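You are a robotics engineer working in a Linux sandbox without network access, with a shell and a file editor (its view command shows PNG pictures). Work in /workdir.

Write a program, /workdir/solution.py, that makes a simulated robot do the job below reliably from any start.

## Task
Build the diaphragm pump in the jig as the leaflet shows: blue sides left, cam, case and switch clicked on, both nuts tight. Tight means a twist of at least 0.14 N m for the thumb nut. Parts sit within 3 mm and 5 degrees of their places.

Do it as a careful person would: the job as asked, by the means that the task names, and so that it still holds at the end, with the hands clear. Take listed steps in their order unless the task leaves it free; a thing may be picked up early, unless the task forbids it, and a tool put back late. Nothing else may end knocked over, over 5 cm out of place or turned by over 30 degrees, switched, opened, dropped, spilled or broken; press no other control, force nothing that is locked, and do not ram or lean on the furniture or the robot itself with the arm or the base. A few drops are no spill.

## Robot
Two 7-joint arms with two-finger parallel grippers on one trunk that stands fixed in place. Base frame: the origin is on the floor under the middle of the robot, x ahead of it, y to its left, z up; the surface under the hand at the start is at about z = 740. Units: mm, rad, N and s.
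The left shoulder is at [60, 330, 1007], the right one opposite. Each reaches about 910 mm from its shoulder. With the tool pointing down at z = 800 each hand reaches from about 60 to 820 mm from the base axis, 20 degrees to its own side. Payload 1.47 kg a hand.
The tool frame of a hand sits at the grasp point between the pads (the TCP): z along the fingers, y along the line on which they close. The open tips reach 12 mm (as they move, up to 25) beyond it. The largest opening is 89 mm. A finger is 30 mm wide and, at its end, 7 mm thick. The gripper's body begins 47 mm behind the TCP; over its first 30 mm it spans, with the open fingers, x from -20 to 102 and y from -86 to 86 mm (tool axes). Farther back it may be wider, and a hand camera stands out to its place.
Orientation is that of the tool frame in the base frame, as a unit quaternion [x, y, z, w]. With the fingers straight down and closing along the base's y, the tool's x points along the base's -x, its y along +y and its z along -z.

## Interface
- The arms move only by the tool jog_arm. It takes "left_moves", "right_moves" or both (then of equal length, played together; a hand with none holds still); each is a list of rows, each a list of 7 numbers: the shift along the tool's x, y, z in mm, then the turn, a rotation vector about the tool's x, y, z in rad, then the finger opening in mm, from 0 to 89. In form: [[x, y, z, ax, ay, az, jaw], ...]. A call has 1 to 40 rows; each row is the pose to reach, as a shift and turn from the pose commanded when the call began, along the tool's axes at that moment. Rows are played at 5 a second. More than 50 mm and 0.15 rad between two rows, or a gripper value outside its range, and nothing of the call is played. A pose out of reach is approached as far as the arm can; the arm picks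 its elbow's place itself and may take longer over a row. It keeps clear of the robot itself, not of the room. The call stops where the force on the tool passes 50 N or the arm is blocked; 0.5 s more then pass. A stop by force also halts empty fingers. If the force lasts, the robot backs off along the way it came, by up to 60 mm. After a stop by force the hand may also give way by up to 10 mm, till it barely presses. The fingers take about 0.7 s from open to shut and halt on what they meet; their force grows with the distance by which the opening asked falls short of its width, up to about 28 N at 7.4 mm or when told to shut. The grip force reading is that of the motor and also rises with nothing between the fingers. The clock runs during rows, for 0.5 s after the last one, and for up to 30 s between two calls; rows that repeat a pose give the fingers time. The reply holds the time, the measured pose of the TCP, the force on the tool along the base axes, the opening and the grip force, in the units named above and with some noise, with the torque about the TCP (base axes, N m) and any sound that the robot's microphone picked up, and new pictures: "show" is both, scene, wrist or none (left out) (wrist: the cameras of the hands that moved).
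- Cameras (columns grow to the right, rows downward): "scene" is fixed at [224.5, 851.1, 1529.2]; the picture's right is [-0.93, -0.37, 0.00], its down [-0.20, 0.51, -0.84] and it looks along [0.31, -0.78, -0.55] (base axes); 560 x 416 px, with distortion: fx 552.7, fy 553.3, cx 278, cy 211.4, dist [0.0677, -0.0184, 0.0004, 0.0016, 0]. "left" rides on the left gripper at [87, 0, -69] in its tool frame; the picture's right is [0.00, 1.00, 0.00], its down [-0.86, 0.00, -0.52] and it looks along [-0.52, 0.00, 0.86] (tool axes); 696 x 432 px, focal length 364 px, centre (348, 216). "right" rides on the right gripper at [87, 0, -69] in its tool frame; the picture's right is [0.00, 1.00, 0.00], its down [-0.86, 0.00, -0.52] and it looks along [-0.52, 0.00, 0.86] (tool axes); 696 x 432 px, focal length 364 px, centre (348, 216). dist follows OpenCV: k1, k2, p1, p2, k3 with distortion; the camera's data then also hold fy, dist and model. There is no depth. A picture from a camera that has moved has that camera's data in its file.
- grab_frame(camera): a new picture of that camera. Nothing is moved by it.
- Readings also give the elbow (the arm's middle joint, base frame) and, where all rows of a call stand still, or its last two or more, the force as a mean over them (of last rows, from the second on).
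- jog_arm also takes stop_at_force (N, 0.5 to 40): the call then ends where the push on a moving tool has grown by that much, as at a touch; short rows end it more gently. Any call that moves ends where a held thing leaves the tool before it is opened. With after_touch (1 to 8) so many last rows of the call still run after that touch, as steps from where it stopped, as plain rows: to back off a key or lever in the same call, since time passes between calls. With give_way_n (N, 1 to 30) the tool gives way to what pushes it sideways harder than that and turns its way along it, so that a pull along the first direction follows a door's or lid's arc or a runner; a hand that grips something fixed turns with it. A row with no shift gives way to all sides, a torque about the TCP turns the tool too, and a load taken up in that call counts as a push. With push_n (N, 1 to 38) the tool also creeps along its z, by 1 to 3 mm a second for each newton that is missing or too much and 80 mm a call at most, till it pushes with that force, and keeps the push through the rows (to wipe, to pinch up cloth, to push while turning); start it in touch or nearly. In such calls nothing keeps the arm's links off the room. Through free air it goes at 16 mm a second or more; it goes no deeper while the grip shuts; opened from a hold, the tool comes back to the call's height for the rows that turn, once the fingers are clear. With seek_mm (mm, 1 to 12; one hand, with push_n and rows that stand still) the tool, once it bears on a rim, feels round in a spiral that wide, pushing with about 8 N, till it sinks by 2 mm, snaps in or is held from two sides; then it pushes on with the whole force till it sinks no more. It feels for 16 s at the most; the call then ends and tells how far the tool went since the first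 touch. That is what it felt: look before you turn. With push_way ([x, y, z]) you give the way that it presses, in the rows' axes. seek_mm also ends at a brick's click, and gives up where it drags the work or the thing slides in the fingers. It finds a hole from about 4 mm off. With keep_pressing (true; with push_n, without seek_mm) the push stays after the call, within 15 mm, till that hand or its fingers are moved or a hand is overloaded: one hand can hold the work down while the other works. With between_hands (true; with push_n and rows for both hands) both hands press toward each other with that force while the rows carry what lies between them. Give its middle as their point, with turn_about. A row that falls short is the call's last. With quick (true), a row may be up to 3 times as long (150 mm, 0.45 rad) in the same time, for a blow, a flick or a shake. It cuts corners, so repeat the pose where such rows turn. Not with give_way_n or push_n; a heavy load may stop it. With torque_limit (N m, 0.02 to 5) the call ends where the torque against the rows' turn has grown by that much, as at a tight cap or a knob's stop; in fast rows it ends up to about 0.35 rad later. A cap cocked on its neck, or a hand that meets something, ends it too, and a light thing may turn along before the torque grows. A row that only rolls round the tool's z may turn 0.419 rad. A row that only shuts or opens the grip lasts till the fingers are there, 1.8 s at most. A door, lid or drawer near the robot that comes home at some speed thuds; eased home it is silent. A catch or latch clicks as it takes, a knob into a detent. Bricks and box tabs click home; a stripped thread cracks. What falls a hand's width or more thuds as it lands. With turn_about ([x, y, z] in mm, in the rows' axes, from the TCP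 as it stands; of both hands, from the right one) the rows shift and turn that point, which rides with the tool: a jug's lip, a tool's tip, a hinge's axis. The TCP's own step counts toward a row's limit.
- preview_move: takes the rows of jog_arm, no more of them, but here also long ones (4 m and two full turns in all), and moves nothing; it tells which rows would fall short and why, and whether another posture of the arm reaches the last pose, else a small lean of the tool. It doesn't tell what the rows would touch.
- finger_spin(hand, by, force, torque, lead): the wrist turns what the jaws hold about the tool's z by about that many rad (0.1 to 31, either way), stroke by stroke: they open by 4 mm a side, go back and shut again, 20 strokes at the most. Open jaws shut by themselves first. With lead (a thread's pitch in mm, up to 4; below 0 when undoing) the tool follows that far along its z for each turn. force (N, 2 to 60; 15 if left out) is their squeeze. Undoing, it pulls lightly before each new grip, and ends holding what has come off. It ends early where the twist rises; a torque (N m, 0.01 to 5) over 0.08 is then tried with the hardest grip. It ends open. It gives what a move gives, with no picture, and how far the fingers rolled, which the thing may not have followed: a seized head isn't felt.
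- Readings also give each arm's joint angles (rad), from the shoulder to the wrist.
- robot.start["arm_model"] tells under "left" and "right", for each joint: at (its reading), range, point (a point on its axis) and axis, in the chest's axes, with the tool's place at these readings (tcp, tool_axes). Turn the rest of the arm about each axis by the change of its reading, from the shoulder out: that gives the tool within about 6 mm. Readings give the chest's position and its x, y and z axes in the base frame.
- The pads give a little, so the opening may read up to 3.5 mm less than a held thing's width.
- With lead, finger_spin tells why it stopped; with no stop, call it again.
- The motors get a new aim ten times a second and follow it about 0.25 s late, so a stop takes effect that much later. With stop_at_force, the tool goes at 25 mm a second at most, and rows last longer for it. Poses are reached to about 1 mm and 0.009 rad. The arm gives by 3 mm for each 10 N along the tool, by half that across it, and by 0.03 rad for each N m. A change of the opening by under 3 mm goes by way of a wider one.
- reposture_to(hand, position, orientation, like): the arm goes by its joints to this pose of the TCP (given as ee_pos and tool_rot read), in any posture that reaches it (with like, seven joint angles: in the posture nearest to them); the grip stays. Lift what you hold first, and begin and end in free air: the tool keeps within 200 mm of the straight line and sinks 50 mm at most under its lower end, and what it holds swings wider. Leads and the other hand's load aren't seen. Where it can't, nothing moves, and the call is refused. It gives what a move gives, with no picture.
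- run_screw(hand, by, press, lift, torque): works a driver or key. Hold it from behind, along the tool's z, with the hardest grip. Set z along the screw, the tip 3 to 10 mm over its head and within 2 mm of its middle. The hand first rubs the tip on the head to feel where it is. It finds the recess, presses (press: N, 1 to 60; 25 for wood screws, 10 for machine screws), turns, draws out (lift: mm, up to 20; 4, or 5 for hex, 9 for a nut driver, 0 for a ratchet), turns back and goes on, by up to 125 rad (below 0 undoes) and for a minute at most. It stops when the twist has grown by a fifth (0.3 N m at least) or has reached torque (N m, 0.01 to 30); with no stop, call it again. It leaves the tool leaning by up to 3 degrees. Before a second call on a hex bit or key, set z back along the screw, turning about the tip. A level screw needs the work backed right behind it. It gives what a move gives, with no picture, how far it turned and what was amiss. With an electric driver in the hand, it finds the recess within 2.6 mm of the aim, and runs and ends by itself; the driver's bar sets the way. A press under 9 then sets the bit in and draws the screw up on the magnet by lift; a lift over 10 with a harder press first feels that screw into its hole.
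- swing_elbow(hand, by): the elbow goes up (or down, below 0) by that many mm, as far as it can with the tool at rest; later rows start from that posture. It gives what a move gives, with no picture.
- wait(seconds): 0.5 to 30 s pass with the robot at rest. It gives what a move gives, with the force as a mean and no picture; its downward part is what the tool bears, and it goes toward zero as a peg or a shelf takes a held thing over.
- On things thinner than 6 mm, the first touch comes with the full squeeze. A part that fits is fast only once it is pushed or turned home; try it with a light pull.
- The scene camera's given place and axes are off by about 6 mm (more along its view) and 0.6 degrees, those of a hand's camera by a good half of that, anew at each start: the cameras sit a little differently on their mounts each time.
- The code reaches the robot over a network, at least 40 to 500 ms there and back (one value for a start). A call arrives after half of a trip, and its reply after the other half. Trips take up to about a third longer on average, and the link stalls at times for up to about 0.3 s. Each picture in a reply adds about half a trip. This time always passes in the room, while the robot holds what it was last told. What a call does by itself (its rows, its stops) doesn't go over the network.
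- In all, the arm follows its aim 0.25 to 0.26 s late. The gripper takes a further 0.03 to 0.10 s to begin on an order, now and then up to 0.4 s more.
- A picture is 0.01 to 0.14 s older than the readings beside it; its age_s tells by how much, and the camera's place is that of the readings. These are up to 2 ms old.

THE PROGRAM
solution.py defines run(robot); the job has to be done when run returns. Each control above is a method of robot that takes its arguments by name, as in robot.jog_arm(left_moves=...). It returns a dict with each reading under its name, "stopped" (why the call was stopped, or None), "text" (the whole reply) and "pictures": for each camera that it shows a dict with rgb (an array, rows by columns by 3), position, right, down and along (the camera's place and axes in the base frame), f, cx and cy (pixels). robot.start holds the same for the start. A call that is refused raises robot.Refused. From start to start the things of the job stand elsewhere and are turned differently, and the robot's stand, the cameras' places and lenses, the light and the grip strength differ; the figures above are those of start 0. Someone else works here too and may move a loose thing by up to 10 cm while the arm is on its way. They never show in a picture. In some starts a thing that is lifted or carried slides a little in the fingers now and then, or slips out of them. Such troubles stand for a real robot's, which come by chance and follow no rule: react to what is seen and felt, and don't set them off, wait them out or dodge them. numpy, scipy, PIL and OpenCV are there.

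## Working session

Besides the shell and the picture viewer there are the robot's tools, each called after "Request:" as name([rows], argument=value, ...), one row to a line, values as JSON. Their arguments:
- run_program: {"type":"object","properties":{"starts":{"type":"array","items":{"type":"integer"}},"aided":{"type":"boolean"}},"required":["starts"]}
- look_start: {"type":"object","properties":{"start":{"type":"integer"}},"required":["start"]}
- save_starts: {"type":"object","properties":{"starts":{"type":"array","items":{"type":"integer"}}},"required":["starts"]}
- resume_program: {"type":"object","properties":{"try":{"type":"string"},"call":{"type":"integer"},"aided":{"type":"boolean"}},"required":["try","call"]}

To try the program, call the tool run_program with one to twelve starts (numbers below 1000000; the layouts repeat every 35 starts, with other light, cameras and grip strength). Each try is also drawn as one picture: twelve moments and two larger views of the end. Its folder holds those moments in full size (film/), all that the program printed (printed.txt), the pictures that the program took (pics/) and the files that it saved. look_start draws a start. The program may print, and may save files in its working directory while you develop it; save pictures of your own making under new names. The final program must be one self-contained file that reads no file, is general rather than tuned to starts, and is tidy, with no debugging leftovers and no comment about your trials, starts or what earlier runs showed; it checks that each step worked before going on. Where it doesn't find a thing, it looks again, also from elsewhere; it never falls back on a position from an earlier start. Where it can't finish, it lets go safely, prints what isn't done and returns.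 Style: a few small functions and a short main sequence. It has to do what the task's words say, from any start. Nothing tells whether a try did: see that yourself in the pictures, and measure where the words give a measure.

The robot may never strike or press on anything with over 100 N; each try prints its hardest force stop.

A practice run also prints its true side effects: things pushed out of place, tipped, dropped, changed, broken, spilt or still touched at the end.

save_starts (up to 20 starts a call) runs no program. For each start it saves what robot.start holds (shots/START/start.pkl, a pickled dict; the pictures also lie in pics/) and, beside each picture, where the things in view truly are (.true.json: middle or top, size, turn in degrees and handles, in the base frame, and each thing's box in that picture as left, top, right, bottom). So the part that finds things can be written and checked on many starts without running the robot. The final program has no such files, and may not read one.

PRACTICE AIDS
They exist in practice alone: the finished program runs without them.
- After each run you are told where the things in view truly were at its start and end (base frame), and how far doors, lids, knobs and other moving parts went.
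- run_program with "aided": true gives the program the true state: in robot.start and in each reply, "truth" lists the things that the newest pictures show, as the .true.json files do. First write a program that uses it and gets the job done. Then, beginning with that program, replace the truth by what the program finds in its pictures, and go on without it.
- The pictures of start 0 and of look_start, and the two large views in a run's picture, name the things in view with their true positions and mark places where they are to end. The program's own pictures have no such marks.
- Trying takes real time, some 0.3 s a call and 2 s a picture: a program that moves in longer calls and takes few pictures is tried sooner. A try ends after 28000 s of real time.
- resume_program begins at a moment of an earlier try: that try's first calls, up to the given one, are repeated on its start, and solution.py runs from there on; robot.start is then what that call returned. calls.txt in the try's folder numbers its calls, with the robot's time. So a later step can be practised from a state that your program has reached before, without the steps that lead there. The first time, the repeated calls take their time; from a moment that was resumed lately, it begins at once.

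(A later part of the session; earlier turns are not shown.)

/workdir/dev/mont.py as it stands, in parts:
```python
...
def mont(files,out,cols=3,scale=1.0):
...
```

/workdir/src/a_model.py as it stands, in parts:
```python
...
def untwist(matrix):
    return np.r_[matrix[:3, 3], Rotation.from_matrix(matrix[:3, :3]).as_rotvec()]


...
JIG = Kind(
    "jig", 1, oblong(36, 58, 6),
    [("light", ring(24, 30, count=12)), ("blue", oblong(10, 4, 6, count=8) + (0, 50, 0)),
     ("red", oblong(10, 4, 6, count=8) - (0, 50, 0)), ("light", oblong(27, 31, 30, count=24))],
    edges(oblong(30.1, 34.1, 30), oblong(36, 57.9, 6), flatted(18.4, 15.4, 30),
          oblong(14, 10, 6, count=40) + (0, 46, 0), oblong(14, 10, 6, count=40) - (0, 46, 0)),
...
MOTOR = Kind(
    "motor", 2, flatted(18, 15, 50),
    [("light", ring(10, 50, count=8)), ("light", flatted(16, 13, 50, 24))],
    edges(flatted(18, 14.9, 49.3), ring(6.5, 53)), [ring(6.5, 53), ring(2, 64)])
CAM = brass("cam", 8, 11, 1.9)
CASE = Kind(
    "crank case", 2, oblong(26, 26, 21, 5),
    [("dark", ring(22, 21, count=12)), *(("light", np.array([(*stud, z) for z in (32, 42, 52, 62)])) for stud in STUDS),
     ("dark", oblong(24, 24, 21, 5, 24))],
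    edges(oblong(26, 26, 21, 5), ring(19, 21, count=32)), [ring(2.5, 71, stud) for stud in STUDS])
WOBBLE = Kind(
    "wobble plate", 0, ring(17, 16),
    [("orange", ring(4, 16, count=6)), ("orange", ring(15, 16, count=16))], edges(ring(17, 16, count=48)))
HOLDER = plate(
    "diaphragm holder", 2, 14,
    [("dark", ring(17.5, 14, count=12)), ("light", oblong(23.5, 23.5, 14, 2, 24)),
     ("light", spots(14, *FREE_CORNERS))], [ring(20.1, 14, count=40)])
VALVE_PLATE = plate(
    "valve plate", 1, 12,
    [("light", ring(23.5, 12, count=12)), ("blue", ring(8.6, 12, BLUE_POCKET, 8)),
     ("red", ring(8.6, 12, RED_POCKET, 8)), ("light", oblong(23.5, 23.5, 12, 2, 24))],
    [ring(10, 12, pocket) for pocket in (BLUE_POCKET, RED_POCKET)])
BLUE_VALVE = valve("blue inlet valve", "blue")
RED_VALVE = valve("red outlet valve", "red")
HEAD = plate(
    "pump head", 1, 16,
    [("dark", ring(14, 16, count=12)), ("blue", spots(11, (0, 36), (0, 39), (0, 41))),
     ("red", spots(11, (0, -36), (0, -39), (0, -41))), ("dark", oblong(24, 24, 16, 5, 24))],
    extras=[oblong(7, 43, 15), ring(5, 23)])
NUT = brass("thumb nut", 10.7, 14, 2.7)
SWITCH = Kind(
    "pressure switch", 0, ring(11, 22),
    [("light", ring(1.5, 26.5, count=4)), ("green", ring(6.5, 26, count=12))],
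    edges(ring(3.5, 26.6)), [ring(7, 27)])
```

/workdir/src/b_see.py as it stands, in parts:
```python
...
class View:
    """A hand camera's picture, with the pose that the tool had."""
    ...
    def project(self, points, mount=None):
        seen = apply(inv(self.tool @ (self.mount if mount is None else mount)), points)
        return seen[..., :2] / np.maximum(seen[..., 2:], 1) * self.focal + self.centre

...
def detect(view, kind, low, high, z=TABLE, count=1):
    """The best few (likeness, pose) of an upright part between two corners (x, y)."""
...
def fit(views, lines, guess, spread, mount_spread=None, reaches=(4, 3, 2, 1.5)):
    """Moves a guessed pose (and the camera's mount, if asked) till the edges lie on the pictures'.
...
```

```bash
cd /workdir; ls; ls src dev runs; wc -l src/*; cat src/a_model.py
```

```text
dev
pics
runs
shots
solution.py
src
start0
view
dev:
base.py
c1.py
edge.py
he0_left.pkl
he0_right.pkl
j1.py
j2.py
logv.py
mont.py
t1.py
v1.py
v2.py
v3.py
v4.py
v5.py
v6.py

runs:
003_start0
004_start0
005_start0
006_start17
007_start1
007_start10
007_start13
007_start14
007_start16
007_start2
007_start27
007_start33
007_start34
007_start4
007_start5
007_start8

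src:
a_model.py
b_see.py
c_hand.py
  175 src/a_model.py
  171 src/b_see.py
  131 src/c_hand.py
  477 total
"""Builds the diaphragm pump in its jig, as the leaflet shows. Units: mm, rad, N.

A pose is a 4 x 4 matrix. A part's frame sits in the middle of its underside; in the built
pump all frames are parallel to the jig's, whose y axis points to the blue side.
"""
from dataclasses import dataclass, field

import cv2
import numpy as np
from numpy.linalg import inv, norm
from scipy.optimize import least_squares
from scipy.spatial.transform import Rotation

TABLE = 740.0
TURN = 2 * np.pi


class Trouble(Exception):
    """A step did not work out."""


# ---------------------------------------------------------------- geometry

def pose(x=0.0, y=0.0, z=0.0, yaw=0.0):
    return twist([x, y, z, 0, 0, yaw])


def twist(step):
    """The pose given by a shift and a rotation vector."""
    matrix = np.eye(4)
    matrix[:3, :3] = cv2.Rodrigues(np.array(step[3:], float))[0]
    matrix[:3, 3] = step[:3]
    return matrix


def untwist(matrix):
    return np.r_[matrix[:3, 3], Rotation.from_matrix(matrix[:3, :3]).as_rotvec()]


def apply(matrix, points):
    points = np.asarray(points)
    return (points.reshape(-1, 3) @ matrix[:3, :3].T + matrix[:3, 3]).reshape(points.shape)


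def yaw_of(matrix):
    return np.arctan2(-matrix[0, 1], matrix[1, 1])


def tilt_of(matrix):
    return np.arccos(min(1.0, abs(matrix[2, 2])))


def apart(one, other):
    """The level distance between two poses."""
    return norm(one[:2, 3] - other[:2, 3])


def ring(radius, z, centre=(0, 0), count=24):
    angles = (np.arange(count) + 0.5) * TURN / count
    return np.c_[centre[0] + radius * np.cos(angles), centre[1] + radius * np.sin(angles), np.full(count, z)]


def oblong(half_x, half_y, z, corner=0.5, count=64):
    """The outline of a rectangle with round corners."""
    rays = ring(1, 0, count=count)[:, :2]
    half = np.array([half_x, half_y])
    points = rays / np.abs(rays / half).max(1, keepdims=True)
    core = np.clip(points, corner - half, half - corner)
    return np.c_[core + corner * (points - core) / norm(points - core, axis=1, keepdims=True), np.full(count, z)]


def flatted(radius, half, z, count=48):
    """The outline of a disc with two flats that face along x."""
    points = ring(radius, z, count=count)
    points[:, :2] *= np.minimum(1, half / np.abs(points[:, :1]))
    return points


def edges(*loops):
    """Pairs of a point and the direction of the outline there, without the sharp corners."""
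    pairs = []
    for loop in loops:
        ahead, behind = np.roll(loop, -1, 0) - loop, loop - np.roll(loop, 1, 0)
        ahead, behind = (v / norm(v, axis=1, keepdims=True) for v in (ahead, behind))
        pairs.append(np.stack([loop, ahead + behind], 1)[(ahead * behind).sum(1) > 0.84])
    return np.concatenate(pairs)


def spots(z, *places):
    return np.array([(x, y, z) for x, y in places], float)


# ---------------------------------------------------------------- the parts

STUDS = ((19, -19), (-19, 19))
BLUE_POCKET, RED_POCKET = (0, 11), (0, -11)
FREE_CORNERS = ((19, 19), (-19, -19))


@dataclass(eq=False)
class Kind:
    """What one sort of part looks like."""
    name: str
    symmetry: int                   # turns that look alike; 0 for a round part
    outline: np.ndarray             # the rim of its main top face
    marks: list                     # (colour, points); the first set looks alike at any turn
    edges: np.ndarray               # sharp lines, for the exact pose
    extras: list = field(default_factory=list)      # rims of what stands out from the body

    @property
    def height(self):
        return self.outline[0, 2]

    @property
    def radius(self):
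        return norm(self.outline[:, :2], axis=1).max()


def plate(name, symmetry, height, marks, lines=(), extras=()):
    outline = oblong(26, 26, height, 5)
    holes = [ring(2.8, height, stud, 14) for stud in STUDS]
    return Kind(name, symmetry, outline, marks, edges(outline, *holes, *lines), list(extras))


def valve(name, colour):
    marks = [("dark", ring(1.8, 16, count=4)), (colour, ring(5.7, 14.5, count=12))]
    return Kind(name, 0, ring(7, 16), marks, edges(ring(4, 16)))


def brass(name, radius, height, bore):
    marks = [("brass", ring(bore + 2, height, count=8)), ("brass", ring(radius - 2, height, count=12))]
    return Kind(name, 0, ring(radius, height), marks, edges(ring(radius, height, count=32), ring(bore, height, count=16)))


JIG = Kind(
    "jig", 1, oblong(36, 58, 6),
    [("light", ring(24, 30, count=12)), ("blue", oblong(10, 4, 6, count=8) + (0, 50, 0)),
     ("red", oblong(10, 4, 6, count=8) - (0, 50, 0)), ("light", oblong(27, 31, 30, count=24))],
    edges(oblong(30.1, 34.1, 30), oblong(36, 57.9, 6), flatted(18.4, 15.4, 30),
          oblong(14, 10, 6, count=40) + (0, 46, 0), oblong(14, 10, 6, count=40) - (0, 46, 0)),
    [oblong(30, 34, 30)])
MOTOR = Kind(
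    "motor", 2, flatted(18, 15, 50),
    [("light", ring(10, 50, count=8)), ("light", flatted(16, 13, 50, 24))],
    edges(flatted(18, 14.9, 49.3), ring(6.5, 53)), [ring(6.5, 53), ring(2, 64)])
CAM = brass("cam", 8, 11, 1.9)
CASE = Kind(
    "crank case", 2, oblong(26, 26, 21, 5),
    [("dark", ring(22, 21, count=12)), *(("light", np.array([(*stud, z) for z in (32, 42, 52, 62)])) for stud in STUDS),
     ("dark", oblong(24, 24, 21, 5, 24))],
    edges(oblong(26, 26, 21, 5), ring(19, 21, count=32)), [ring(2.5, 71, stud) for stud in STUDS])
WOBBLE = Kind(
    "wobble plate", 0, ring(17, 16),
    [("orange", ring(4, 16, count=6)), ("orange", ring(15, 16, count=16))], edges(ring(17, 16, count=48)))
HOLDER = plate(
    "diaphragm holder", 2, 14,
    [("dark", ring(17.5, 14, count=12)), ("light", oblong(23.5, 23.5, 14, 2, 24)),
     ("light", spots(14, *FREE_CORNERS))], [ring(20.1, 14, count=40)])
VALVE_PLATE = plate(
    "valve plate", 1, 12,
    [("light", ring(23.5, 12, count=12)), ("blue", ring(8.6, 12, BLUE_POCKET, 8)),
     ("red", ring(8.6, 12, RED_POCKET, 8)), ("light", oblong(23.5, 23.5, 12, 2, 24))],
    [ring(10, 12, pocket) for pocket in (BLUE_POCKET, RED_POCKET)])
BLUE_VALVE = valve("blue inlet valve", "blue")
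RED_VALVE = valve("red outlet valve", "red")
HEAD = plate(
    "pump head", 1, 16,
    [("dark", ring(14, 16, count=12)), ("blue", spots(11, (0, 36), (0, 39), (0, 41))),
     ("red", spots(11, (0, -36), (0, -39), (0, -41))), ("dark", oblong(24, 24, 16, 5, 24))],
    extras=[oblong(7, 43, 15), ring(5, 23)])
NUT = brass("thumb nut", 10.7, 14, 2.7)
SWITCH = Kind(
    "pressure switch", 0, ring(11, 22),
    [("light", ring(1.5, 26.5, count=4)), ("green", ring(6.5, 26, count=12))],
    edges(ring(3.5, 26.6)), [ring(7, 27)])
```

```bash
cd /workdir; cat src/b_see.py; cat src/c_hand.py; cat dev/logv.py
```

```text
# ---------------------------------------------------------------- seeing

# Each colour as (brightness, red over green, blue over green), in logs, against the green mat.
COLOURS = {
    "mat": [(0, 0, 0), (-0.6, 0.02, 0.02), (0.35, 0.08, 0.05)],
    "light": [(0.65, 0.31, 0.17), (1.0, 0.31, 0.15)],
    "dark": [(-0.15, 0.32, 0.17), (-0.7, 0.3, 0.17)],
    "red": [(0, 1.1, 0.07), (0.4, 0.85, 0.15)],
    "blue": [(0.1, -0.1, 0.65), (0.5, 0.05, 0.5)],
    "orange": [(0.55, 0.74, -0.45)],
    "brass": [(0.2, 0.55, -0.7), (0.7, 0.45, -0.3)],
    "green": [(0.35, -0.18, -0.22)],
}


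def tip_reach(opening):
    """How far the finger tips stand beyond the TCP."""
    return np.sqrt(55 ** 2 - (opening / 2 - 9) ** 2) - 29.7


def colour_shares(rgb):
    """For each colour, a map of how surely each pixel has it."""
    logs = np.log(cv2.GaussianBlur(rgb.astype(np.float32), (0, 0), 0.6) + 8)
    tone = np.dstack([logs.mean(2), logs[..., 0] - logs[..., 1], logs[..., 2] - logs[..., 1]])
    greenish = (tone[..., 1] < -0.15) & (tone[..., 2] < 0.08)
    if greenish.any():
        tone -= np.median(tone[greenish], axis=0)
    gaps = np.array([np.min([((tone - np.float32(sample)) ** 2) @ np.float32([0.12, 1, 1]) for sample in samples], 0)
                     for samples in COLOURS.values()])
    shares = np.exp((gaps.min(0) - gaps) / 0.02)
    return dict(zip(COLOURS, shares / shares.sum(0)))


class View:
    """A hand camera's picture, with the pose that the tool had."""

    def __init__(self, picture, tool, mount, opening):
        self.rgb = picture["rgb"].astype(np.float32)
        self.focal, self.centre = picture["f"], np.array([picture["cx"], picture["cy"]]) - 0.5
        self.tool, self.mount = tool, mount
        self.clear = self.beside_fingers(opening)
        self.colours = {name: share * self.clear for name, share in colour_shares(self.rgb).items()}

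    @property
    def eye(self):
        return (self.tool @ self.mount)[:3, 3]

    def project(self, points, mount=None):
        seen = apply(inv(self.tool @ (self.mount if mount is None else mount)), points)
        return seen[..., :2] / np.maximum(seen[..., 2:], 1) * self.focal + self.centre

    def beside_fingers(self, opening):
        clear = np.ones(self.rgb.shape[:2], np.uint8)
        tip = tip_reach(opening)
        for side in (-1, 1):
            for outer, low in ((9, tip + 0.5), (30, tip - 38)):
                corners = [(x, side * (opening / 2 + y), z) for x in (-16, 16) for y in (-1, outer) for z in (-60, low)]
                hull = cv2.convexHull(np.int32(self.project(apply(self.tool, corners))))
                cv2.fillConvexPoly(clear, hull, 0)
        return clear

    def sample(self, layer, points):
        """A map's values at points of the room; nought outside the picture."""
        column, row = np.moveaxis(np.rint(self.project(points)).astype(int), -1, 0)
        inside = (row >= 0) & (row < layer.shape[0]) & (column >= 0) & (column < layer.shape[1])
        return layer[row * inside, column * inside] * inside


def laid_out(points, places, z):
    """The points of a part for each of many places (x, y, yaw)."""
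    cos, sin = np.cos(places[:, 2:]), np.sin(places[:, 2:])
    x, y = points[:, 0], points[:, 1]
    return np.stack([places[:, :1] + cos * x - sin * y, places[:, 1:2] + sin * x + cos * y,
                     np.broadcast_to(points[:, 2] + z, (len(places), len(points)))], -1)


def likeness(view, kind, places, z):
    """How well the colours fit the part at each place, from 0 to 1."""
    score = np.ones(len(places))
    for colour, points in kind.marks:
        live = score > 0.06
        score[live] *= view.sample(view.colours[colour], laid_out(points, places[live], z)).mean(1)
    live = score > 0.06
    rim = kind.outline[::2] * (1, 1, 0)
    around = laid_out(rim * (1 + 2.5 / norm(rim, axis=1, keepdims=True)), places[live], z)
    outward = around[..., :2] - places[live, None, :2]
    around[..., 2] += kind.height * ((outward * (view.eye[:2] - around[..., :2])).sum(-1) < 0)
    score[live] *= view.sample(view.clear - view.colours[kind.marks[-1][0]], around).mean(1) ** 2
    return score * live


def grid(*axes):
    return np.stack(np.meshgrid(*axes, indexing="ij"), -1).reshape(-1, len(axes))


def detect(view, kind, low, high, z=TABLE, count=1):
    """The best few (likeness, pose) of an upright part between two corners (x, y)."""
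    step = 3.0 if kind.symmetry else 1.5
    places = grid(np.arange(low[0], high[0], step), np.arange(low[1], high[1], step), [0.0])
    colour, points = kind.marks[0]
    for share, probes, least in ((colour, points[::3], 0.2), (colour, points, 0.45)):
        places = places[view.sample(view.colours[share], laid_out(probes, places, z)).mean(1) > least]
    beyond = ring(kind.radius + 6, kind.height, count=12)
    places = places[view.sample(view.colours[colour], laid_out(beyond, places, z)).mean(1) < 0.55]
    yaws = np.arange(0, TURN / kind.symmetry, 0.1) if kind.symmetry else [0.0]
    scores = np.array([likeness(view, kind, places + (0, 0, yaw), z) for yaw in yaws])
    places[:, 2], scores = np.take(yaws, scores.argmax(0)), scores.max(0)
    shifts = np.linspace(-0.7, 0.7, 7) * step
    fine = grid(shifts, shifts, np.linspace(-0.1, 0.1, 9) if kind.symmetry else [0])
    found = []
    while len(found) < count and scores.any():
        best = places[scores.argmax()]
        near = likeness(view, kind, best + fine, z)
        x, y, yaw = np.average(best + fine, 0, (near / near.max()) ** 20)
        found.append((near.max(), pose(x, y, z, yaw)))
        scores[norm(places[:, :2] - best[:2], axis=1) < kind.radius] = 0
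    return found


def trace(view, mount, lines, reach):
    """Looks across each expected edge for the real one: its pixels, normals and whether it showed."""
    pixels = view.project(lines[:, 0], mount)
    along = view.project(lines[:, 0] + 0.01 * lines[:, 1], mount) - pixels
    along /= norm(along, axis=1, keepdims=True) + 1e-12
    across = along[:, ::-1] * (1, -1)
    steps = np.arange(-reach - 1, reach + 1.01, 0.25)
    cuts = [np.float32(pixels[:, None] + across[:, None] * steps[:, None] + along[:, None] * by) for by in (-1, 0, 1)]
    profile = np.mean([cv2.remap(view.rgb, cut, None, cv2.INTER_CUBIC) for cut in cuts], 0)
    slope, steps = norm(profile[:, 6:] - profile[:, :-6], axis=2), steps[3:-3]
    peak = (slope * np.exp(-0.5 * (steps / reach) ** 2))[:, 1:-1].argmax(1) + 1
    before, top, after = (slope[np.arange(len(peak)), peak + by] for by in (-1, 0, 1))
    offset = steps[peak] + 0.25 * np.clip(0.5 * (after - before) / np.maximum(2 * top - before - after, 1e-6), -1, 1)
    clear = cv2.remap(view.clear, cuts[1], None, cv2.INTER_NEAREST).all(1)
    showed = (top > 4 + 0.08 * profile.mean((1, 2))) & (top >= np.maximum(before, after))
    return pixels + across * offset[:, None], across, clear & showed, clear


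def fit(views, lines, guess, spread, mount_spread=None, reaches=(4, 3, 2, 1.5)):
    """Moves a guessed pose (and the camera's mount, if asked) till the edges lie on the pictures'.

    The spreads tell how far off each of the six coordinates may be. Returns the pose, the mount
    and the share of the unhidden edges that were met.
    """
    scale = np.r_[spread, () if mount_spread is None else mount_spread]

    def state(values):
        moved = values * scale
        part = guess @ twist(moved[:6])
        mount = views[0].mount if mount_spread is None else views[0].mount @ twist(moved[6:])
        return part, mount

    def misses(values):
        part, mount = state(values)
        points = apply(part, lines[:, 0])
        return np.concatenate([((view.project(points, mount) - pixels) * across).sum(1)[showed]
                               for view, (pixels, across, showed, _) in zip(views, traces)])

    def softened(values):
        miss = misses(values)
        return np.r_[np.sign(miss) * soft * np.sqrt(np.log1p((miss / soft) ** 2)), 0.5 * values]

    values = np.zeros(len(scale))
    for reach in reaches:
        part, mount = state(values)
        placed = np.stack([apply(part, lines[:, 0]), lines[:, 1] @ part[:3, :3].T], 1)
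        traces, soft = [trace(view, mount, placed, reach) for view in views], reach / 4
        values = least_squares(softened, values, max_nfev=12).x
    met = (np.abs(misses(values)) < 0.8).sum() / max(8, sum(clear.sum() for *_, clear in traces))
    return (*state(values), met)


# ---------------------------------------------------------------- the hands

FLIP = np.diag([-1.0, 1.0, -1.0, 1.0])          # turns an upright frame into a tool that points down
WRIST_BACK, WRIST_ASIDE, ARM_REACH = 246.8, 76.0, 645.0
ROLL_RANGE = (0.1, TURN - 1.2)                  # the wrist's free turn, from the arm's heading
ELBOW_OUT = [-1.2, 0.8, 1.5, 2.1, -0.8, 1.1, -2.4]


class Hand:
    """One arm with its gripper and camera."""

    def __init__(self, robot, side):
        self.robot, self.side, self.sign = robot, side, 1 if side == "left" else -1
        start = robot.start
        self.shoulder = np.add(start["chest position"], start["arm_model"][side]["point"][0])
        self.note(start)
        self.aim, self.opening = self.tool, 89.0
        self.given_mount = inv(self.tool) @ self.camera_of(start["pictures"][side])
        self.mount = self.given_mount

    @staticmethod
    def camera_of(picture):
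        camera = pose(*picture["position"])
        camera[:3, :3] = Rotation.from_matrix(np.c_[picture["right"], picture["down"], picture["along"]]).as_matrix()
        return camera

    def note(self, reply):
        self.reply, self.width = reply, reply[self.side + "_width"]
        self.tool = pose(*reply[self.side + "_ee_pos"])
        self.tool[:3, :3] = Rotation.from_quat(reply[self.side + "_tool_rot"]).as_matrix()

    def heading(self, place):
        return np.arctan2(place[1] - self.shoulder[1], place[0] - self.shoulder[0])

    def roll(self, tool):
        """The wrist's turn for a tool pose; 0 has the camera on the shoulder's side."""
        return (self.sign * (yaw_of(tool) - self.heading(tool[:2, 3])) + 0.6) % TURN - 0.6

    def upright(self, place, roll):
        return pose(*place, self.heading(place) + self.sign * roll) @ FLIP

    def leaned(self, tool, lean, pivot=None):
        """The pose with the fingers leaning away from the shoulder."""
        heading, pivot = self.heading(tool[:2, 3]), tool[:3, 3] if pivot is None else pivot
        return twist([*pivot, lean * np.sin(heading), -lean * np.cos(heading), 0]) @ pose(*-pivot) @ tool

    def reaches(self, tool, spare=0.0):
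        to_wrist = apply(inv(tool), self.shoulder) + (0, 0, WRIST_BACK)
        return np.hypot(to_wrist[2], norm(to_wrist[:2]) - WRIST_ASIDE) < ARM_REACH - spare

    def within_reach(self, tool):
        """The pose, leaned as little as the arm's length allows."""
        for lean in np.arange(0, 0.8, 0.01):
            if self.reaches(self.leaned(tool, lean), 3):
                break
        return self.leaned(tool, lean)

    def play(self, poses, opening=None, **options):
        """Moves through the poses, a row each; tells why it stopped, or None."""
        self.opening = self.opening if opening is None else float(np.clip(opening, 0, 89))
        for first in range(0, len(poses), 40):
            part = poses[first:first + 40]
            rows = [[*untwist(inv(self.aim) @ goal).tolist(), self.opening] for goal in part]
            self.note(self.robot.jog_arm(**{self.side + "_moves": rows}, **options))
            error = untwist(inv(part[-1]) @ self.tool)
            lost = self.reply["stopped"] or "push_n" in options or norm(error[:3]) > 4 or norm(error[3:]) > 0.03
            self.aim = self.tool if lost else part[-1] @ twist(0.3 * error)
            if self.reply["stopped"]:
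                break
        return self.reply["stopped"]

    def line(self, goal, step=25.0):
        """Poses on the straight way from here to the goal."""
        change = untwist(inv(self.aim) @ goal)
        count = int(max(norm(change[:3]) / step, norm(change[3:]) / 0.1)) + 1
        return [self.aim @ twist(change * (k + 1) / count) for k in range(count)]

    def way(self, goal, height):
        """Poses that rise to the height, cross over with the wrist in its range, and sink to the goal."""
        ends = [self.aim, goal]
        places, rolls = np.array([end[:3, 3] for end in ends]), [self.roll(end) for end in ends]
        tilts = np.array([untwist(end @ inv(self.upright(place, roll)))[3:] for end, place, roll in zip(ends, places, rolls)])
        height = max(height, *places[:, 2])
        poses = []
        for (z0, z1), (s0, s1) in (((places[0, 2], height), (0, 0)), ((height, height), (0, 1)), ((height, places[1, 2]), (1, 1))):
            rows = max(abs(z1 - z0), (s1 - s0) * max(apart(*ends), 250 * abs(rolls[1] - rolls[0]), 400 * norm(tilts[1] - tilts[0]))) / 20
            for share in (1 - np.cos(np.linspace(0, np.pi, int(rows + 1.9))[1:])) / 2:
                s = s0 + share * (s1 - s0)
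                place = np.r_[(places[0] + s * (places[1] - places[0]))[:2], z0 + share * (z1 - z0)]
                tool = self.upright(place, rolls[0] + s * (rolls[1] - rolls[0]))
                tool[:3, :3] = twist([0, 0, 0, *(tilts[0] + s * (tilts[1] - tilts[0]))])[:3, :3] @ tool[:3, :3]
                poses.append(self.within_reach(tool))
        return poses + [goal]

    def travel(self, goal, height=0.0, opening=None):
        poses = self.way(goal, height)
        steps = []
        for before, after in zip([self.aim] + poses, poses):
            change = untwist(inv(before) @ after)
            count = int(max(norm(change[:3]) / 48, norm(change[3:]) / 0.14)) + 1
            steps += [before @ twist(change * (k + 1) / count) for k in range(count)]
        if self.play(steps, opening) or norm(self.tool[:3, 3] - goal[:3, 3]) > 6:
            raise Trouble(f"the {self.side} hand did not get where it was going")

    def look(self):
        self.note(self.robot.wait(seconds=0.5))
        picture = self.robot.grab_frame(camera=self.side)["pictures"][self.side]
        tool = self.tool.copy()
        tool[:3, :3] = (self.camera_of(picture) @ inv(self.given_mount))[:3, :3]
        return View(picture, tool, self.mount, self.width)

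    def facing(self, target, distance, roll, lean=0.0):
        """The pose from which the camera looks at the target."""
        for extra in np.arange(0, 0.8, 0.02):
            tool = self.leaned(self.upright(target, roll), lean + extra)
            tool[:3, 3] += target - apply(tool @ self.mount, (0, 0, distance))
            if self.reaches(tool, 3):
                break
        return tool

    @property
    def rest(self):
        return pose(400, 350 * self.sign, 960, self.sign * 0.3) @ FLIP

    def unfold(self):
        """Goes to the resting place with the elbow out, from where the whole table is reached."""
        self.note(self.robot.reposture_to(hand=self.side, position=self.rest[:3, 3].tolist(), like=ELBOW_OUT,
                                          orientation=Rotation.from_matrix(self.rest[:3, :3]).as_quat().tolist()))
        self.aim = self.tool

import pickle
np.set_printoptions(precision=2,suppress=True,linewidth=170)
_n=[0]
_look=Hand.look
def look(self):
    v=_look(self);_n[0]+=1
    pickle.dump(dict(side=self.side,pic=dict(rgb=v.rgb.astype('u1'),f=v.focal,cx=v.centre[0]+.5,cy=v.centre[1]+.5),tool=v.tool,mount=v.mount,opening=self.width,truth=self.reply.get('truth')),open(f'v{_n[0]:03d}.pkl','wb'))
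    return v
Hand.look=look
```

```bash
cd /workdir; cat solution.py | sed -n '/^def run/,$p'; cat dev/t1.py; cat dev/mont.py; cat shots/0/pics/000_scene.true.json | head -c 3000; ls runs/007_start4 runs/007_start4/pics | head -80
```

```text
def run(robot):
    hands=[Hand(robot,s) for s in('left','right')]
    for h in hands: h.unfold()
    views=[]
    for h in hands:
        for x,y in ((400,270),(550,270),(690,270),(660,90),(540,90),(400,90)):
            h.travel(h.within_reach(h.upright((x,y*h.sign,900),0.25)))
            views.append(h.look())
        h.travel(h.rest)
    sc,jig=max((f for v in views for f in detect(v,JIG,(450,-250),(800,300))),key=lambda f:f[0])
    print(sc,untwist(jig))
    for h in hands:
        V=[]
        for roll,dist,lean in ((.2,250,0),(.2,180,0.3),(.9,180,0),(1.8,190,-0.2),(1.8,230,0.2),(3.0,180,0)):
            h.travel(h.facing(jig[:3,3]+(0,0,25),dist,roll,lean),860);V.append(h.look());print(h.reply[h.side+'_joint angles'],h.tool[:3,3],tilt_of(h.tool))
        h.travel(h.rest,900)
import sys,pickle,json,time;sys.path.insert(0,'dev')
exec(open('src/a_model.py').read()+open('src/b_see.py').read())
np.set_printoptions(precision=2,suppress=True,linewidth=170)
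K={'large motor':MOTOR,'wobble plate':WOBBLE,'diaphragm holder':HOLDER,'valve plate':VALVE_PLATE,'blue inlet valve':BLUE_VALVE,'red outlet valve':RED_VALVE,'pump head':HEAD,'brass cam':CAM,'crank case':CASE,'thumb nut':NUT,'pressure switch':SWITCH}
def cam(p):
    T=np.eye(4);T[:3,:3]=np.c_[p['right'],p['down'],p['along']];T[:3,3]=p['position'];return T
def tool(r,side):
    T=np.eye(4);T[:3,:3]=Rotation.from_quat(r[side+'_tool_rot']).as_matrix();T[:3,3]=r[side+'_ee_pos'];return T
if __name__=='__main__':
  good={};bad={}
  t0=time.time()
  for s in range(0,35,2):
    d=pickle.load(open(f'shots/{s}/start.pkl','rb'))
    T=json.load(open(f'shots/{s}/pics/000_scene.true.json'))['things'][:12]
    V=[View(d['pictures'][x],tool(d,x),inv(tool(d,x))@cam(d['pictures'][x]),89) for x in('left','right')]
    print(s,[(round(sc,2),P[:2,3],round(np.degrees(yaw_of(P)),1)) for v in V for sc,P in detect(v,JIG,(300,-420),(860,400))])
    for n,k in K.items():
        F=[f for v in V for f in detect(v,k,(300,-420),(860,400),count=3)]
        tr=[t for t in T if t['name']==n]
        for t in tr: good.setdefault(n,[]).append(max([sc for sc,P in F if norm(P[:2,3]-t['centre'][:2])<9]+[0]))
        for sc,P in F:
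            if all(norm(P[:2,3]-t['centre'][:2])>=9 for t in tr):
                near=min(T,key=lambda t:norm(P[:2,3]-t['centre'][:2]))
                bad.setdefault(n,[]).append((round(float(sc),2),s,P[:2,3].round(),near['name'][:6] if norm(P[:2,3]-near['centre'][:2])<30 else ''))
  for n in K: print(n,np.sort(good[n]),'\n     ',sorted(bad.get(n,[]),key=lambda x:-x[0])[:4])
  print(time.time()-t0)
import sys,cv2,numpy as np
def mont(files,out,cols=3,scale=1.0):
    ims=[cv2.imread(f) if isinstance(f,str) else f for f in files]
    ims=[cv2.resize(i,None,fx=scale,fy=scale,interpolation=cv2.INTER_AREA if scale<1 else cv2.INTER_CUBIC) for i in ims]
    h=max(i.shape[0] for i in ims);w=max(i.shape[1] for i in ims)
    rows=(len(ims)+cols-1)//cols
    M=np.zeros((rows*h,cols*w,3),np.uint8)
    for k,i in enumerate(ims):
        M[k//cols*h:k//cols*h+i.shape[0],k%cols*w:k%cols*w+i.shape[1]]=i
    cv2.imwrite(out,M)
if __name__=='__main__':
    mont(sys.argv[4:],sys.argv[1],int(sys.argv[2]),float(sys.argv[3]))
{"time_s": 0.0, "things": [{"name": "large motor", "centre": [715.0, 124.0, 772.0], "size": [35.0, 30.0, 64.0], "yaw": 113.0, "tilt": 0, "foot_top_z": [740.0, 804.0], "box": [171, 281, 189, 311]}, {"name": "wobble plate", "centre": [430.0, -7.0, 748.0], "size": [34.0, 34.0, 17.0], "yaw": 107.0, "tilt": 0, "foot_top_z": [740.0, 757.0], "box": [324, 287, 341, 303]}, {"name": "diaphragm holder", "centre": [521.0, 93.0, 747.0], "size": [52.0, 52.0, 14.0], "yaw": 146.0, "tilt": 0, "foot_top_z": [740.0, 754.0], "box": [257, 302, 292, 332]}, {"name": "valve plate", "centre": [747.0, -146.0, 746.0], "size": [52.0, 52.0, 12.0], "yaw": 117.0, "tilt": 0, "foot_top_z": [740.0, 752.0], "box": [214, 220, 235, 238]}, {"name": "blue inlet valve", "centre": [587.0, 5.0, 748.0], "size":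 [14.0, 14.0, 16.0], "yaw": 171.0, "tilt": 0, "foot_top_z": [740.0, 756.0], "box": [257, 277, 264, 286]}, {"name": "red outlet valve", "centre": [517.0, 0.0, 748.0], "size": [14.0, 14.0, 16.0], "yaw": -25.0, "tilt": 0, "foot_top_z": [740.0, 756.0], "box": [288, 283, 296, 293]}, {"name": "pump head", "centre": [673.0, -258.0, 751.0], "size": [86.0, 52.0, 23.0], "yaw": -154.0, "tilt": 0, "foot_top_z": [740.0, 763.0], "box": [252, 203, 285, 219]}, {"name": "brass cam", "centre": [754.0, 30.0, 745.0], "size": [16.0, 16.0, 11.0], "yaw": 76.0, "tilt": 0, "foot_top_z": [740.0, 751.0], "box": [183, 267, 190, 275]}, {"name": "crank case", "centre": [625.0, 106.0, 775.0], "size": [52.0, 52.0, 71.0], "yaw": 34.0, "tilt": 0, "foot_top_z": [740.0, 811.0], "box": [209, 276, 239, 321]}, {"name": "thumb nut", "centre": [534.0, -88.0, 747.0], "size": [22.0, 22.0, 14.0], "yaw": -44.0, "tilt": 0, "foot_top_z": [740.0, 754.0], "box": [293, 261, 303, 266]}, {"name": "thumb nut", "centre": [591.0, -129.0, 747.0], "size": [22.0, 22.0, 14.0], "yaw": 128.0, "tilt": 0, "foot_top_z": [740.0, 754.0], "box": [276, 241, 286, 250]}, {"name": "pressure switch", "centre": [562.0, -219.0, 753.0], "size": [22.0, 22.0, 26.0], "yaw": -111.0, "tilt": 0, "foot_top_z": [740.0, 766.0], "box": [301, 225, 306, 233]}, {"name": "piped intake weight", "centre": [707.0, 264.0, 757.0], "size": [21.0, 14.0, 14.0], "yaw": 90.0, "tilt": 0, "foot_top_z": [750.0, 764.0], "box": [142, 343, 152, 353]}, {"name": "short intake tube", "centre": [712.0, 315.0, 760.0], "corners": [[707.0, 275.0, 757.0], [707.0, 275.0, 757.0], [733.0, 342.0, 770.0], [718.0, 339.0, 767.0]], "top_z": 770.0, "box": [106, 352, 144, 377]}, {"name": "piped bottle collar", "centre": [743.0, 342.0, 770.0], "size": [27.0, 17.0, 27.0], "yaw": -90.0, "tilt":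 0, "foot_top_z": [756.0, 783.0], "box": [93, 361, 111, 379]}, {"name": "leaded lamp plate", "centre": [767.0, 305.0, 770.0], "size": [5.0, 56.0, 34.0], "yaw": -90.0, "tilt": 0, "foot_top_z": [752.0, 787.0], "box": [89, 342, 117, 360]}]}runs/007_start4:
calls.txt
film
film.png
pics
printed.txt
solution.py
v001.pkl
v002.pkl
v003.pkl
v004.pkl
v005.pkl
v006.pkl
v007.pkl
v008.pkl
v009.pkl
v010.pkl
v011.pkl
v012.pkl
v013.pkl
v014.pkl
v015.pkl
v016.pkl
v017.pkl
v018.pkl
v019.pkl
v020.pkl
v021.pkl
v022.pkl
v023.pkl
v024.pkl

runs/007_start4/pics:
000_left.json
000_left.png
000_right.json
000_right.png
000_scene.json
000_scene.png
006_left.json
006_left.png
010_left.json
010_left.png
014_left.json
014_left.png
017_left.json
017_left.png
021_left.json
021_left.png
025_left.json
025_left.png
030_right.json
030_right.png
034_right.json
034_right.png
038_right.json
038_right.png
042_right.json
042_right.png
045_right.json
045_right.png
049_right.json
049_right.png
055_left.json
055_left.png
059_left.json
059_left.png
062_left.json
062_left.png
067_left.json
067_left.png
070_left.json
070_left.png
074_left.json
074_left.png
081_right.json
081_right.png
084_right.json
084_right.png
088_right.json
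```

View /workdir/start0/pics/000_scene.png

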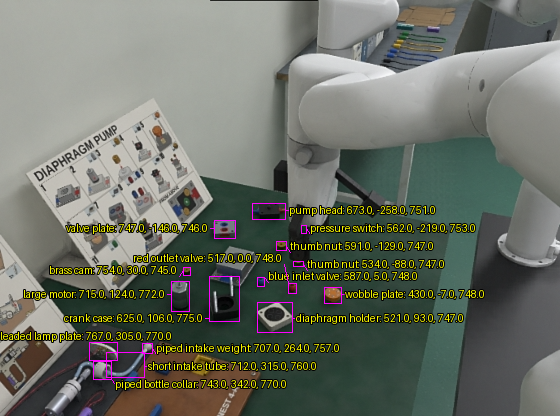

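```bash
cd /workdir; cat > dev/lib.py <<'E'
import sys,pickle,json,time,os,glob;sys.path.insert(0,'/workdir/dev')
exec(open('/workdir/src/a_model.py').read()+open('/workdir/src/b_see.py').read())
from mont import mont
np.set_printoptions(precision=2,suppress=True,linewidth=170)
K={'large motor':MOTOR,'wobble plate':WOBBLE,'diaphragm holder':HOLDER,'valve plate':VALVE_PLATE,'blue inlet valve':BLUE_VALVE,'red outlet valve':RED_VALVE,'pump head':HEAD,'brass cam':CAM,'crank case':CASE,'thumb nut':NUT,'pressure switch':SWITCH}
def load(f):
    d=pickle.load(open(f,'rb'));v=View(d['pic'],d['tool'],d['mount'],d['opening']);v.side=d['side'];v.truth=d.get('truth');v.opening=d['opening'];return v
def bgr(v): return np.ascontiguousarray(v.rgb.astype('u1')[...,::-1])
def crop(v,centre,half=60,scale=4,draw=(),gain=1.0):
    c=v.project(np.array([centre],float))[0]
    M=np.array([[scale,0,(half-c[0])*scale],[0,scale,(half-c[1])*scale]])
    im=cv2.warpAffine(np.clip(v.rgb[...,::-1]*gain,0,255).astype('u1'),M,(2*half*scale,2*half*scale),flags=cv2.INTER_CUBIC)
    for pts,col in draw:
        for p in v.project(pts).reshape(-1,2):
            q=M@np.r_[p,1];cv2.circle(im,(int(round(q[0])),int(round(q[1]))),1,col,-1)
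    return im
def truth(s):
    return json.load(open(f'/workdir/shots/{s%35}/pics/000_scene.true.json'))['things']
E
cat > dev/t2.py <<'E'
exec(open('/workdir/dev/lib.py').read())
out={}
for s in (1,2,4,5,8,10,13,14,16,27,33,34):
    V=[load(f'runs/007_start{s}/v{k:03d}.pkl') for k in range(1,25)]
    res=[]
    for side,vs in (('left',V[12:18]),('right',V[18:24])):
        t0=time.time()
        # per view detection
        D=[detect(v,JIG,(450,-250),(800,300)) for v in vs]
        sc=[d[0][0] if d else 0 for d in D]
        g=D[int(np.argmax(sc))][0][1]
        P,M,met=fit(vs,JIG.edges,g,[8,8,4,.01,.01,.1],[4,4,4,.008,.008,.008],reaches=(12,8,6,4,3,2,1.5))
        print(s,side,np.array(sc),untwist(P)[:3],np.degrees(untwist(P)[3:]),untwist(inv(vs[0].mount)@M)[:3],np.degrees(untwist(inv(vs[0].mount)@M)[3:]),round(met,2),round(time.time()-t0,1))
        out[s,side]=(P,M)
pickle.dump(out,open('dev/cal7.pkl','wb'))
E
export OMP_NUM_THREADS=1 OPENBLAS_NUM_THREADS=1; python dev/t2.py
```

```text
1 left [0.56 0.58 0.28 0.   0.31 0.54] [659.87 125.23 740.45] [-0.05 -0.08  0.04] [-2.38 -0.57  0.96] [ 0.01 -0.05 -0.16] 0.62 1.7
1 right [0.56 0.3  0.56 0.29 0.29 0.56] [659.83 125.2  740.57] [-0.03 -0.16  0.2 ] [-1.3   0.25 -4.19] [ 0.3  -0.19  0.13] 0.6 2.0
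2 left [0.55 0.29 0.39 0.   0.26 0.26] [660.26  25.17 739.62] [-0.05 -0.32  0.15] [1.52 1.21 6.94] [ 0.03 -0.23 -0.12] 0.51 1.9
2 right [0.55 0.31 0.55 0.32 0.27 0.26] [659.76  25.22 740.26] [ 0.16 -0.12 -0.28] [-0.19  3.3   3.65] [0.18 0.2  0.22] 0.46 2.3
4 left [0.55 0.33 0.54 0.   0.27 0.46] [610.17  25.13 739.43] [ 0.02 -0.54 -0.09] [-4.3   2.3   3.07] [-0.34 -0.07  0.35] 0.42 1.9
4 right [0.58 0.33 0.55 0.   0.3  0.21] [610.15  25.07 739.04] [ 0.06 -0.33 -0.1 ] [ 4.33  1.96 -3.02] [ 0.17 -0.03  0.33] 0.46 2.5
5 left [0.55 0.63 0.54 0.   0.36 0.54] [610.14 125.29 739.84] [ 0.07 -0.26  0.  ] [ 0.18  1.31 -2.82] [-0.21  0.2  -0.35] 0.63 2.1
5 right [0.55 0.05 0.55 0.27 0.31 0.26] [610.15 125.25 739.94] [ 0.09 -0.23 -0.25] [0.41 1.88 3.66] [ 0.08  0.28 -0.02] 0.59 2.3
8 left [0.54 0.33 0.31 0.   0.33 0.33] [659.93 125.15 739.34] [ 0.16 -0.08 -0.16] [ 1.    0.91 -6.17] [-0.29  0.07  0.  ] 0.62 1.6
8 right [0.4  0.05 0.4  0.16 0.25 0.35] [659.81 125.31 740.19] [ 0.   -0.12  0.11] [-0.97 -0.97  9.93] [-0.    0.3  -0.19] 0.69 2.0
10 left [0.42 0.46 0.35 0.   0.23 0.27] [610.19 125.02 740.03] [-0.   -0.21  0.13] [ 1.25 -1.53  8.08] [ 0.14 -0.08 -0.22] 0.66 1.8
10 right [0.55 0.   0.55 0.19 0.41 0.27] [610.27 125.06 740.15] [ 0.11 -0.23 -0.55] [-0.81  0.36 -4.38] [-0.19 -0.29  0.45] 0.59 2.0
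13 left [0.56 0.35 0.53 0.   0.27 0.28] [659.93  25.4  739.84] [ 0.08 -0.11  0.28] [-0.57 -0.4   0.85] [-0.36  0.43 -0.45] 0.67 2.4
13 right [0.56 0.33 0.55 0.43 0.29 0.27] [659.83  25.32 739.6 ] [ 0.14 -0.05 -0.12] [-0.54 -1.55 -2.21] [-0.   -0.33  0.21] 0.63 2.1
14 left [0.52 0.26 0.54 0.   0.27 0.41] [660.09  25.04 739.62] [-0.   -0.13  0.11] [-3.17 -0.32 -2.  ] [-0.18  0.08  0.04] 0.55 2.2
14 right [0.56 0.27 0.55 0.43 0.29 0.18] [659.98  25.03 739.85] [ 0.12 -0.08  0.05] [-3.24  1.14 -2.13] [0.18 0.26 0.1 ] 0.61 2.2
16 left [0.54 0.26 0.38 0.23 0.23 0.23] [660.07 -24.85 739.27] [-0.08 -0.14  0.12] [ 2.34  1.15 -6.46] [-0.01  0.37 -0.19] 0.64 1.7
16 right [0.59 0.41 0.54 0.17 0.28 0.24] [660.05 -25.1  739.87] [ 0.07 -0.07 -0.36] [-1.79  1.49  0.67] [-0.62 -0.17  0.32] 0.67 2.6
27 left [0.55 0.21 0.56 0.   0.27 0.27] [610.01  25.1  739.68] [ 0.06 -0.24  0.25] [ 2.06  0.48 -3.46] [ 0.07 -0.4  -0.22] 0.67 2.5
27 right [0.56 0.31 0.55 0.   0.29 0.27] [609.94  25.22 740.17] [ 0.02 -0.04  0.23] [-1.25 -1.02 -2.29] [ 0.33  0.53 -0.4 ] 0.66 2.6
33 left [0.53 0.15 0.54 0.26 0.26 0.27] [610.02 -74.62 739.62] [ 0.15 -0.18  0.12] [3.27 1.7  2.3 ] [-0.26  0.    0.01] 0.53 2.6
33 right [0.59 0.38 0.53 0.   0.27 0.32] [609.96 -74.6  739.86] [ 0.21 -0.21 -0.34] [-1.97  3.15 -1.4 ] [-0.01 -0.36  0.45] 0.52 2.9
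34 left [0.55 0.62 0.49 0.   0.34 0.52] [660.11 125.32 739.74] [ 0.12 -0.25 -0.  ] [ 2.86 -1.42 -1.75] [ 0.12 -0.16 -0.14] 0.66 1.9
34 right [0.56 0.   0.56 0.29 0.29 0.51] [659.75 125.2  741.69] [ 0.18 -0.28 -0.14] [-1.1  -0.24 -6.78] [-0.27  0.25  0.23] 0.48 2.2
```

```bash
cd /workdir; cat > dev/t3.py <<'E'
exec(open('/workdir/dev/lib.py').read())
for s in (17,4):
    for t in truth(s)[:12]:
        c=np.array(t['centre']);print(s,t['name'],c,t['yaw'],round(norm(c[:2]-(60,330))),round(norm(c[:2]-(60,-330))))
cal=pickle.load(open('dev/cal7.pkl','rb'))
s=4
V=[load(f'runs/007_start{s}/v{k:03d}.pkl') for k in range(1,25)]
mont([bgr(v) for v in V[:12]],'view/a.png',3,0.75)
E
python dev/t3.py
```

```text
17 large motor [ 581. -147.  772.] -167.0 706 552
17 wobble plate [671.  69. 748.] 80.0 664 730
17 diaphragm holder [473.  26. 747.] 2.0 513 545
17 valve plate [ 593. -245.  746.] -8.0 784 540
17 blue inlet valve [664. 234. 748.] 18.0 612 826
17 red outlet valve [ 526. -102.  748.] 91.0 635 519
17 pump head [ 700. -178.  751.] -130.0 817 658
17 brass cam [533.  98. 745.] -111.0 527 638
17 crank case [634. 159. 775.] -76.0 599 754
17 thumb nut [563. -87. 747.] -178.0 653 559
17 thumb nut [617. -80. 747.] 100.0 692 611
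17 pressure switch [ 372. -151.  753.] -121.0 573 360
4 large motor [452.  37. 772.] -31.0 489 537
4 wobble plate [670. 119. 748.] 158.0 645 757
4 diaphragm holder [353. 150. 747.] 107.0 344 562
4 valve plate [670. -87. 746.] 82.0 739 657
4 blue inlet valve [461. -76. 748.] 64.0 571 475
4 red outlet valve [ 722. -211.  748.] -149.0 855 673
4 pump head [ 368. -151.  751.] -59.0 571 356
4 brass cam [709.  13. 745.] 153.0 722 734
4 crank case [545. 139. 775.] -76.0 521 675
4 thumb nut [529.  10. 747.] -125.0 568 579
4 thumb nut [530. -93. 747.] -16.0 632 526
4 pressure switch [ 635. -179.  753.] -103.0 768 594
```

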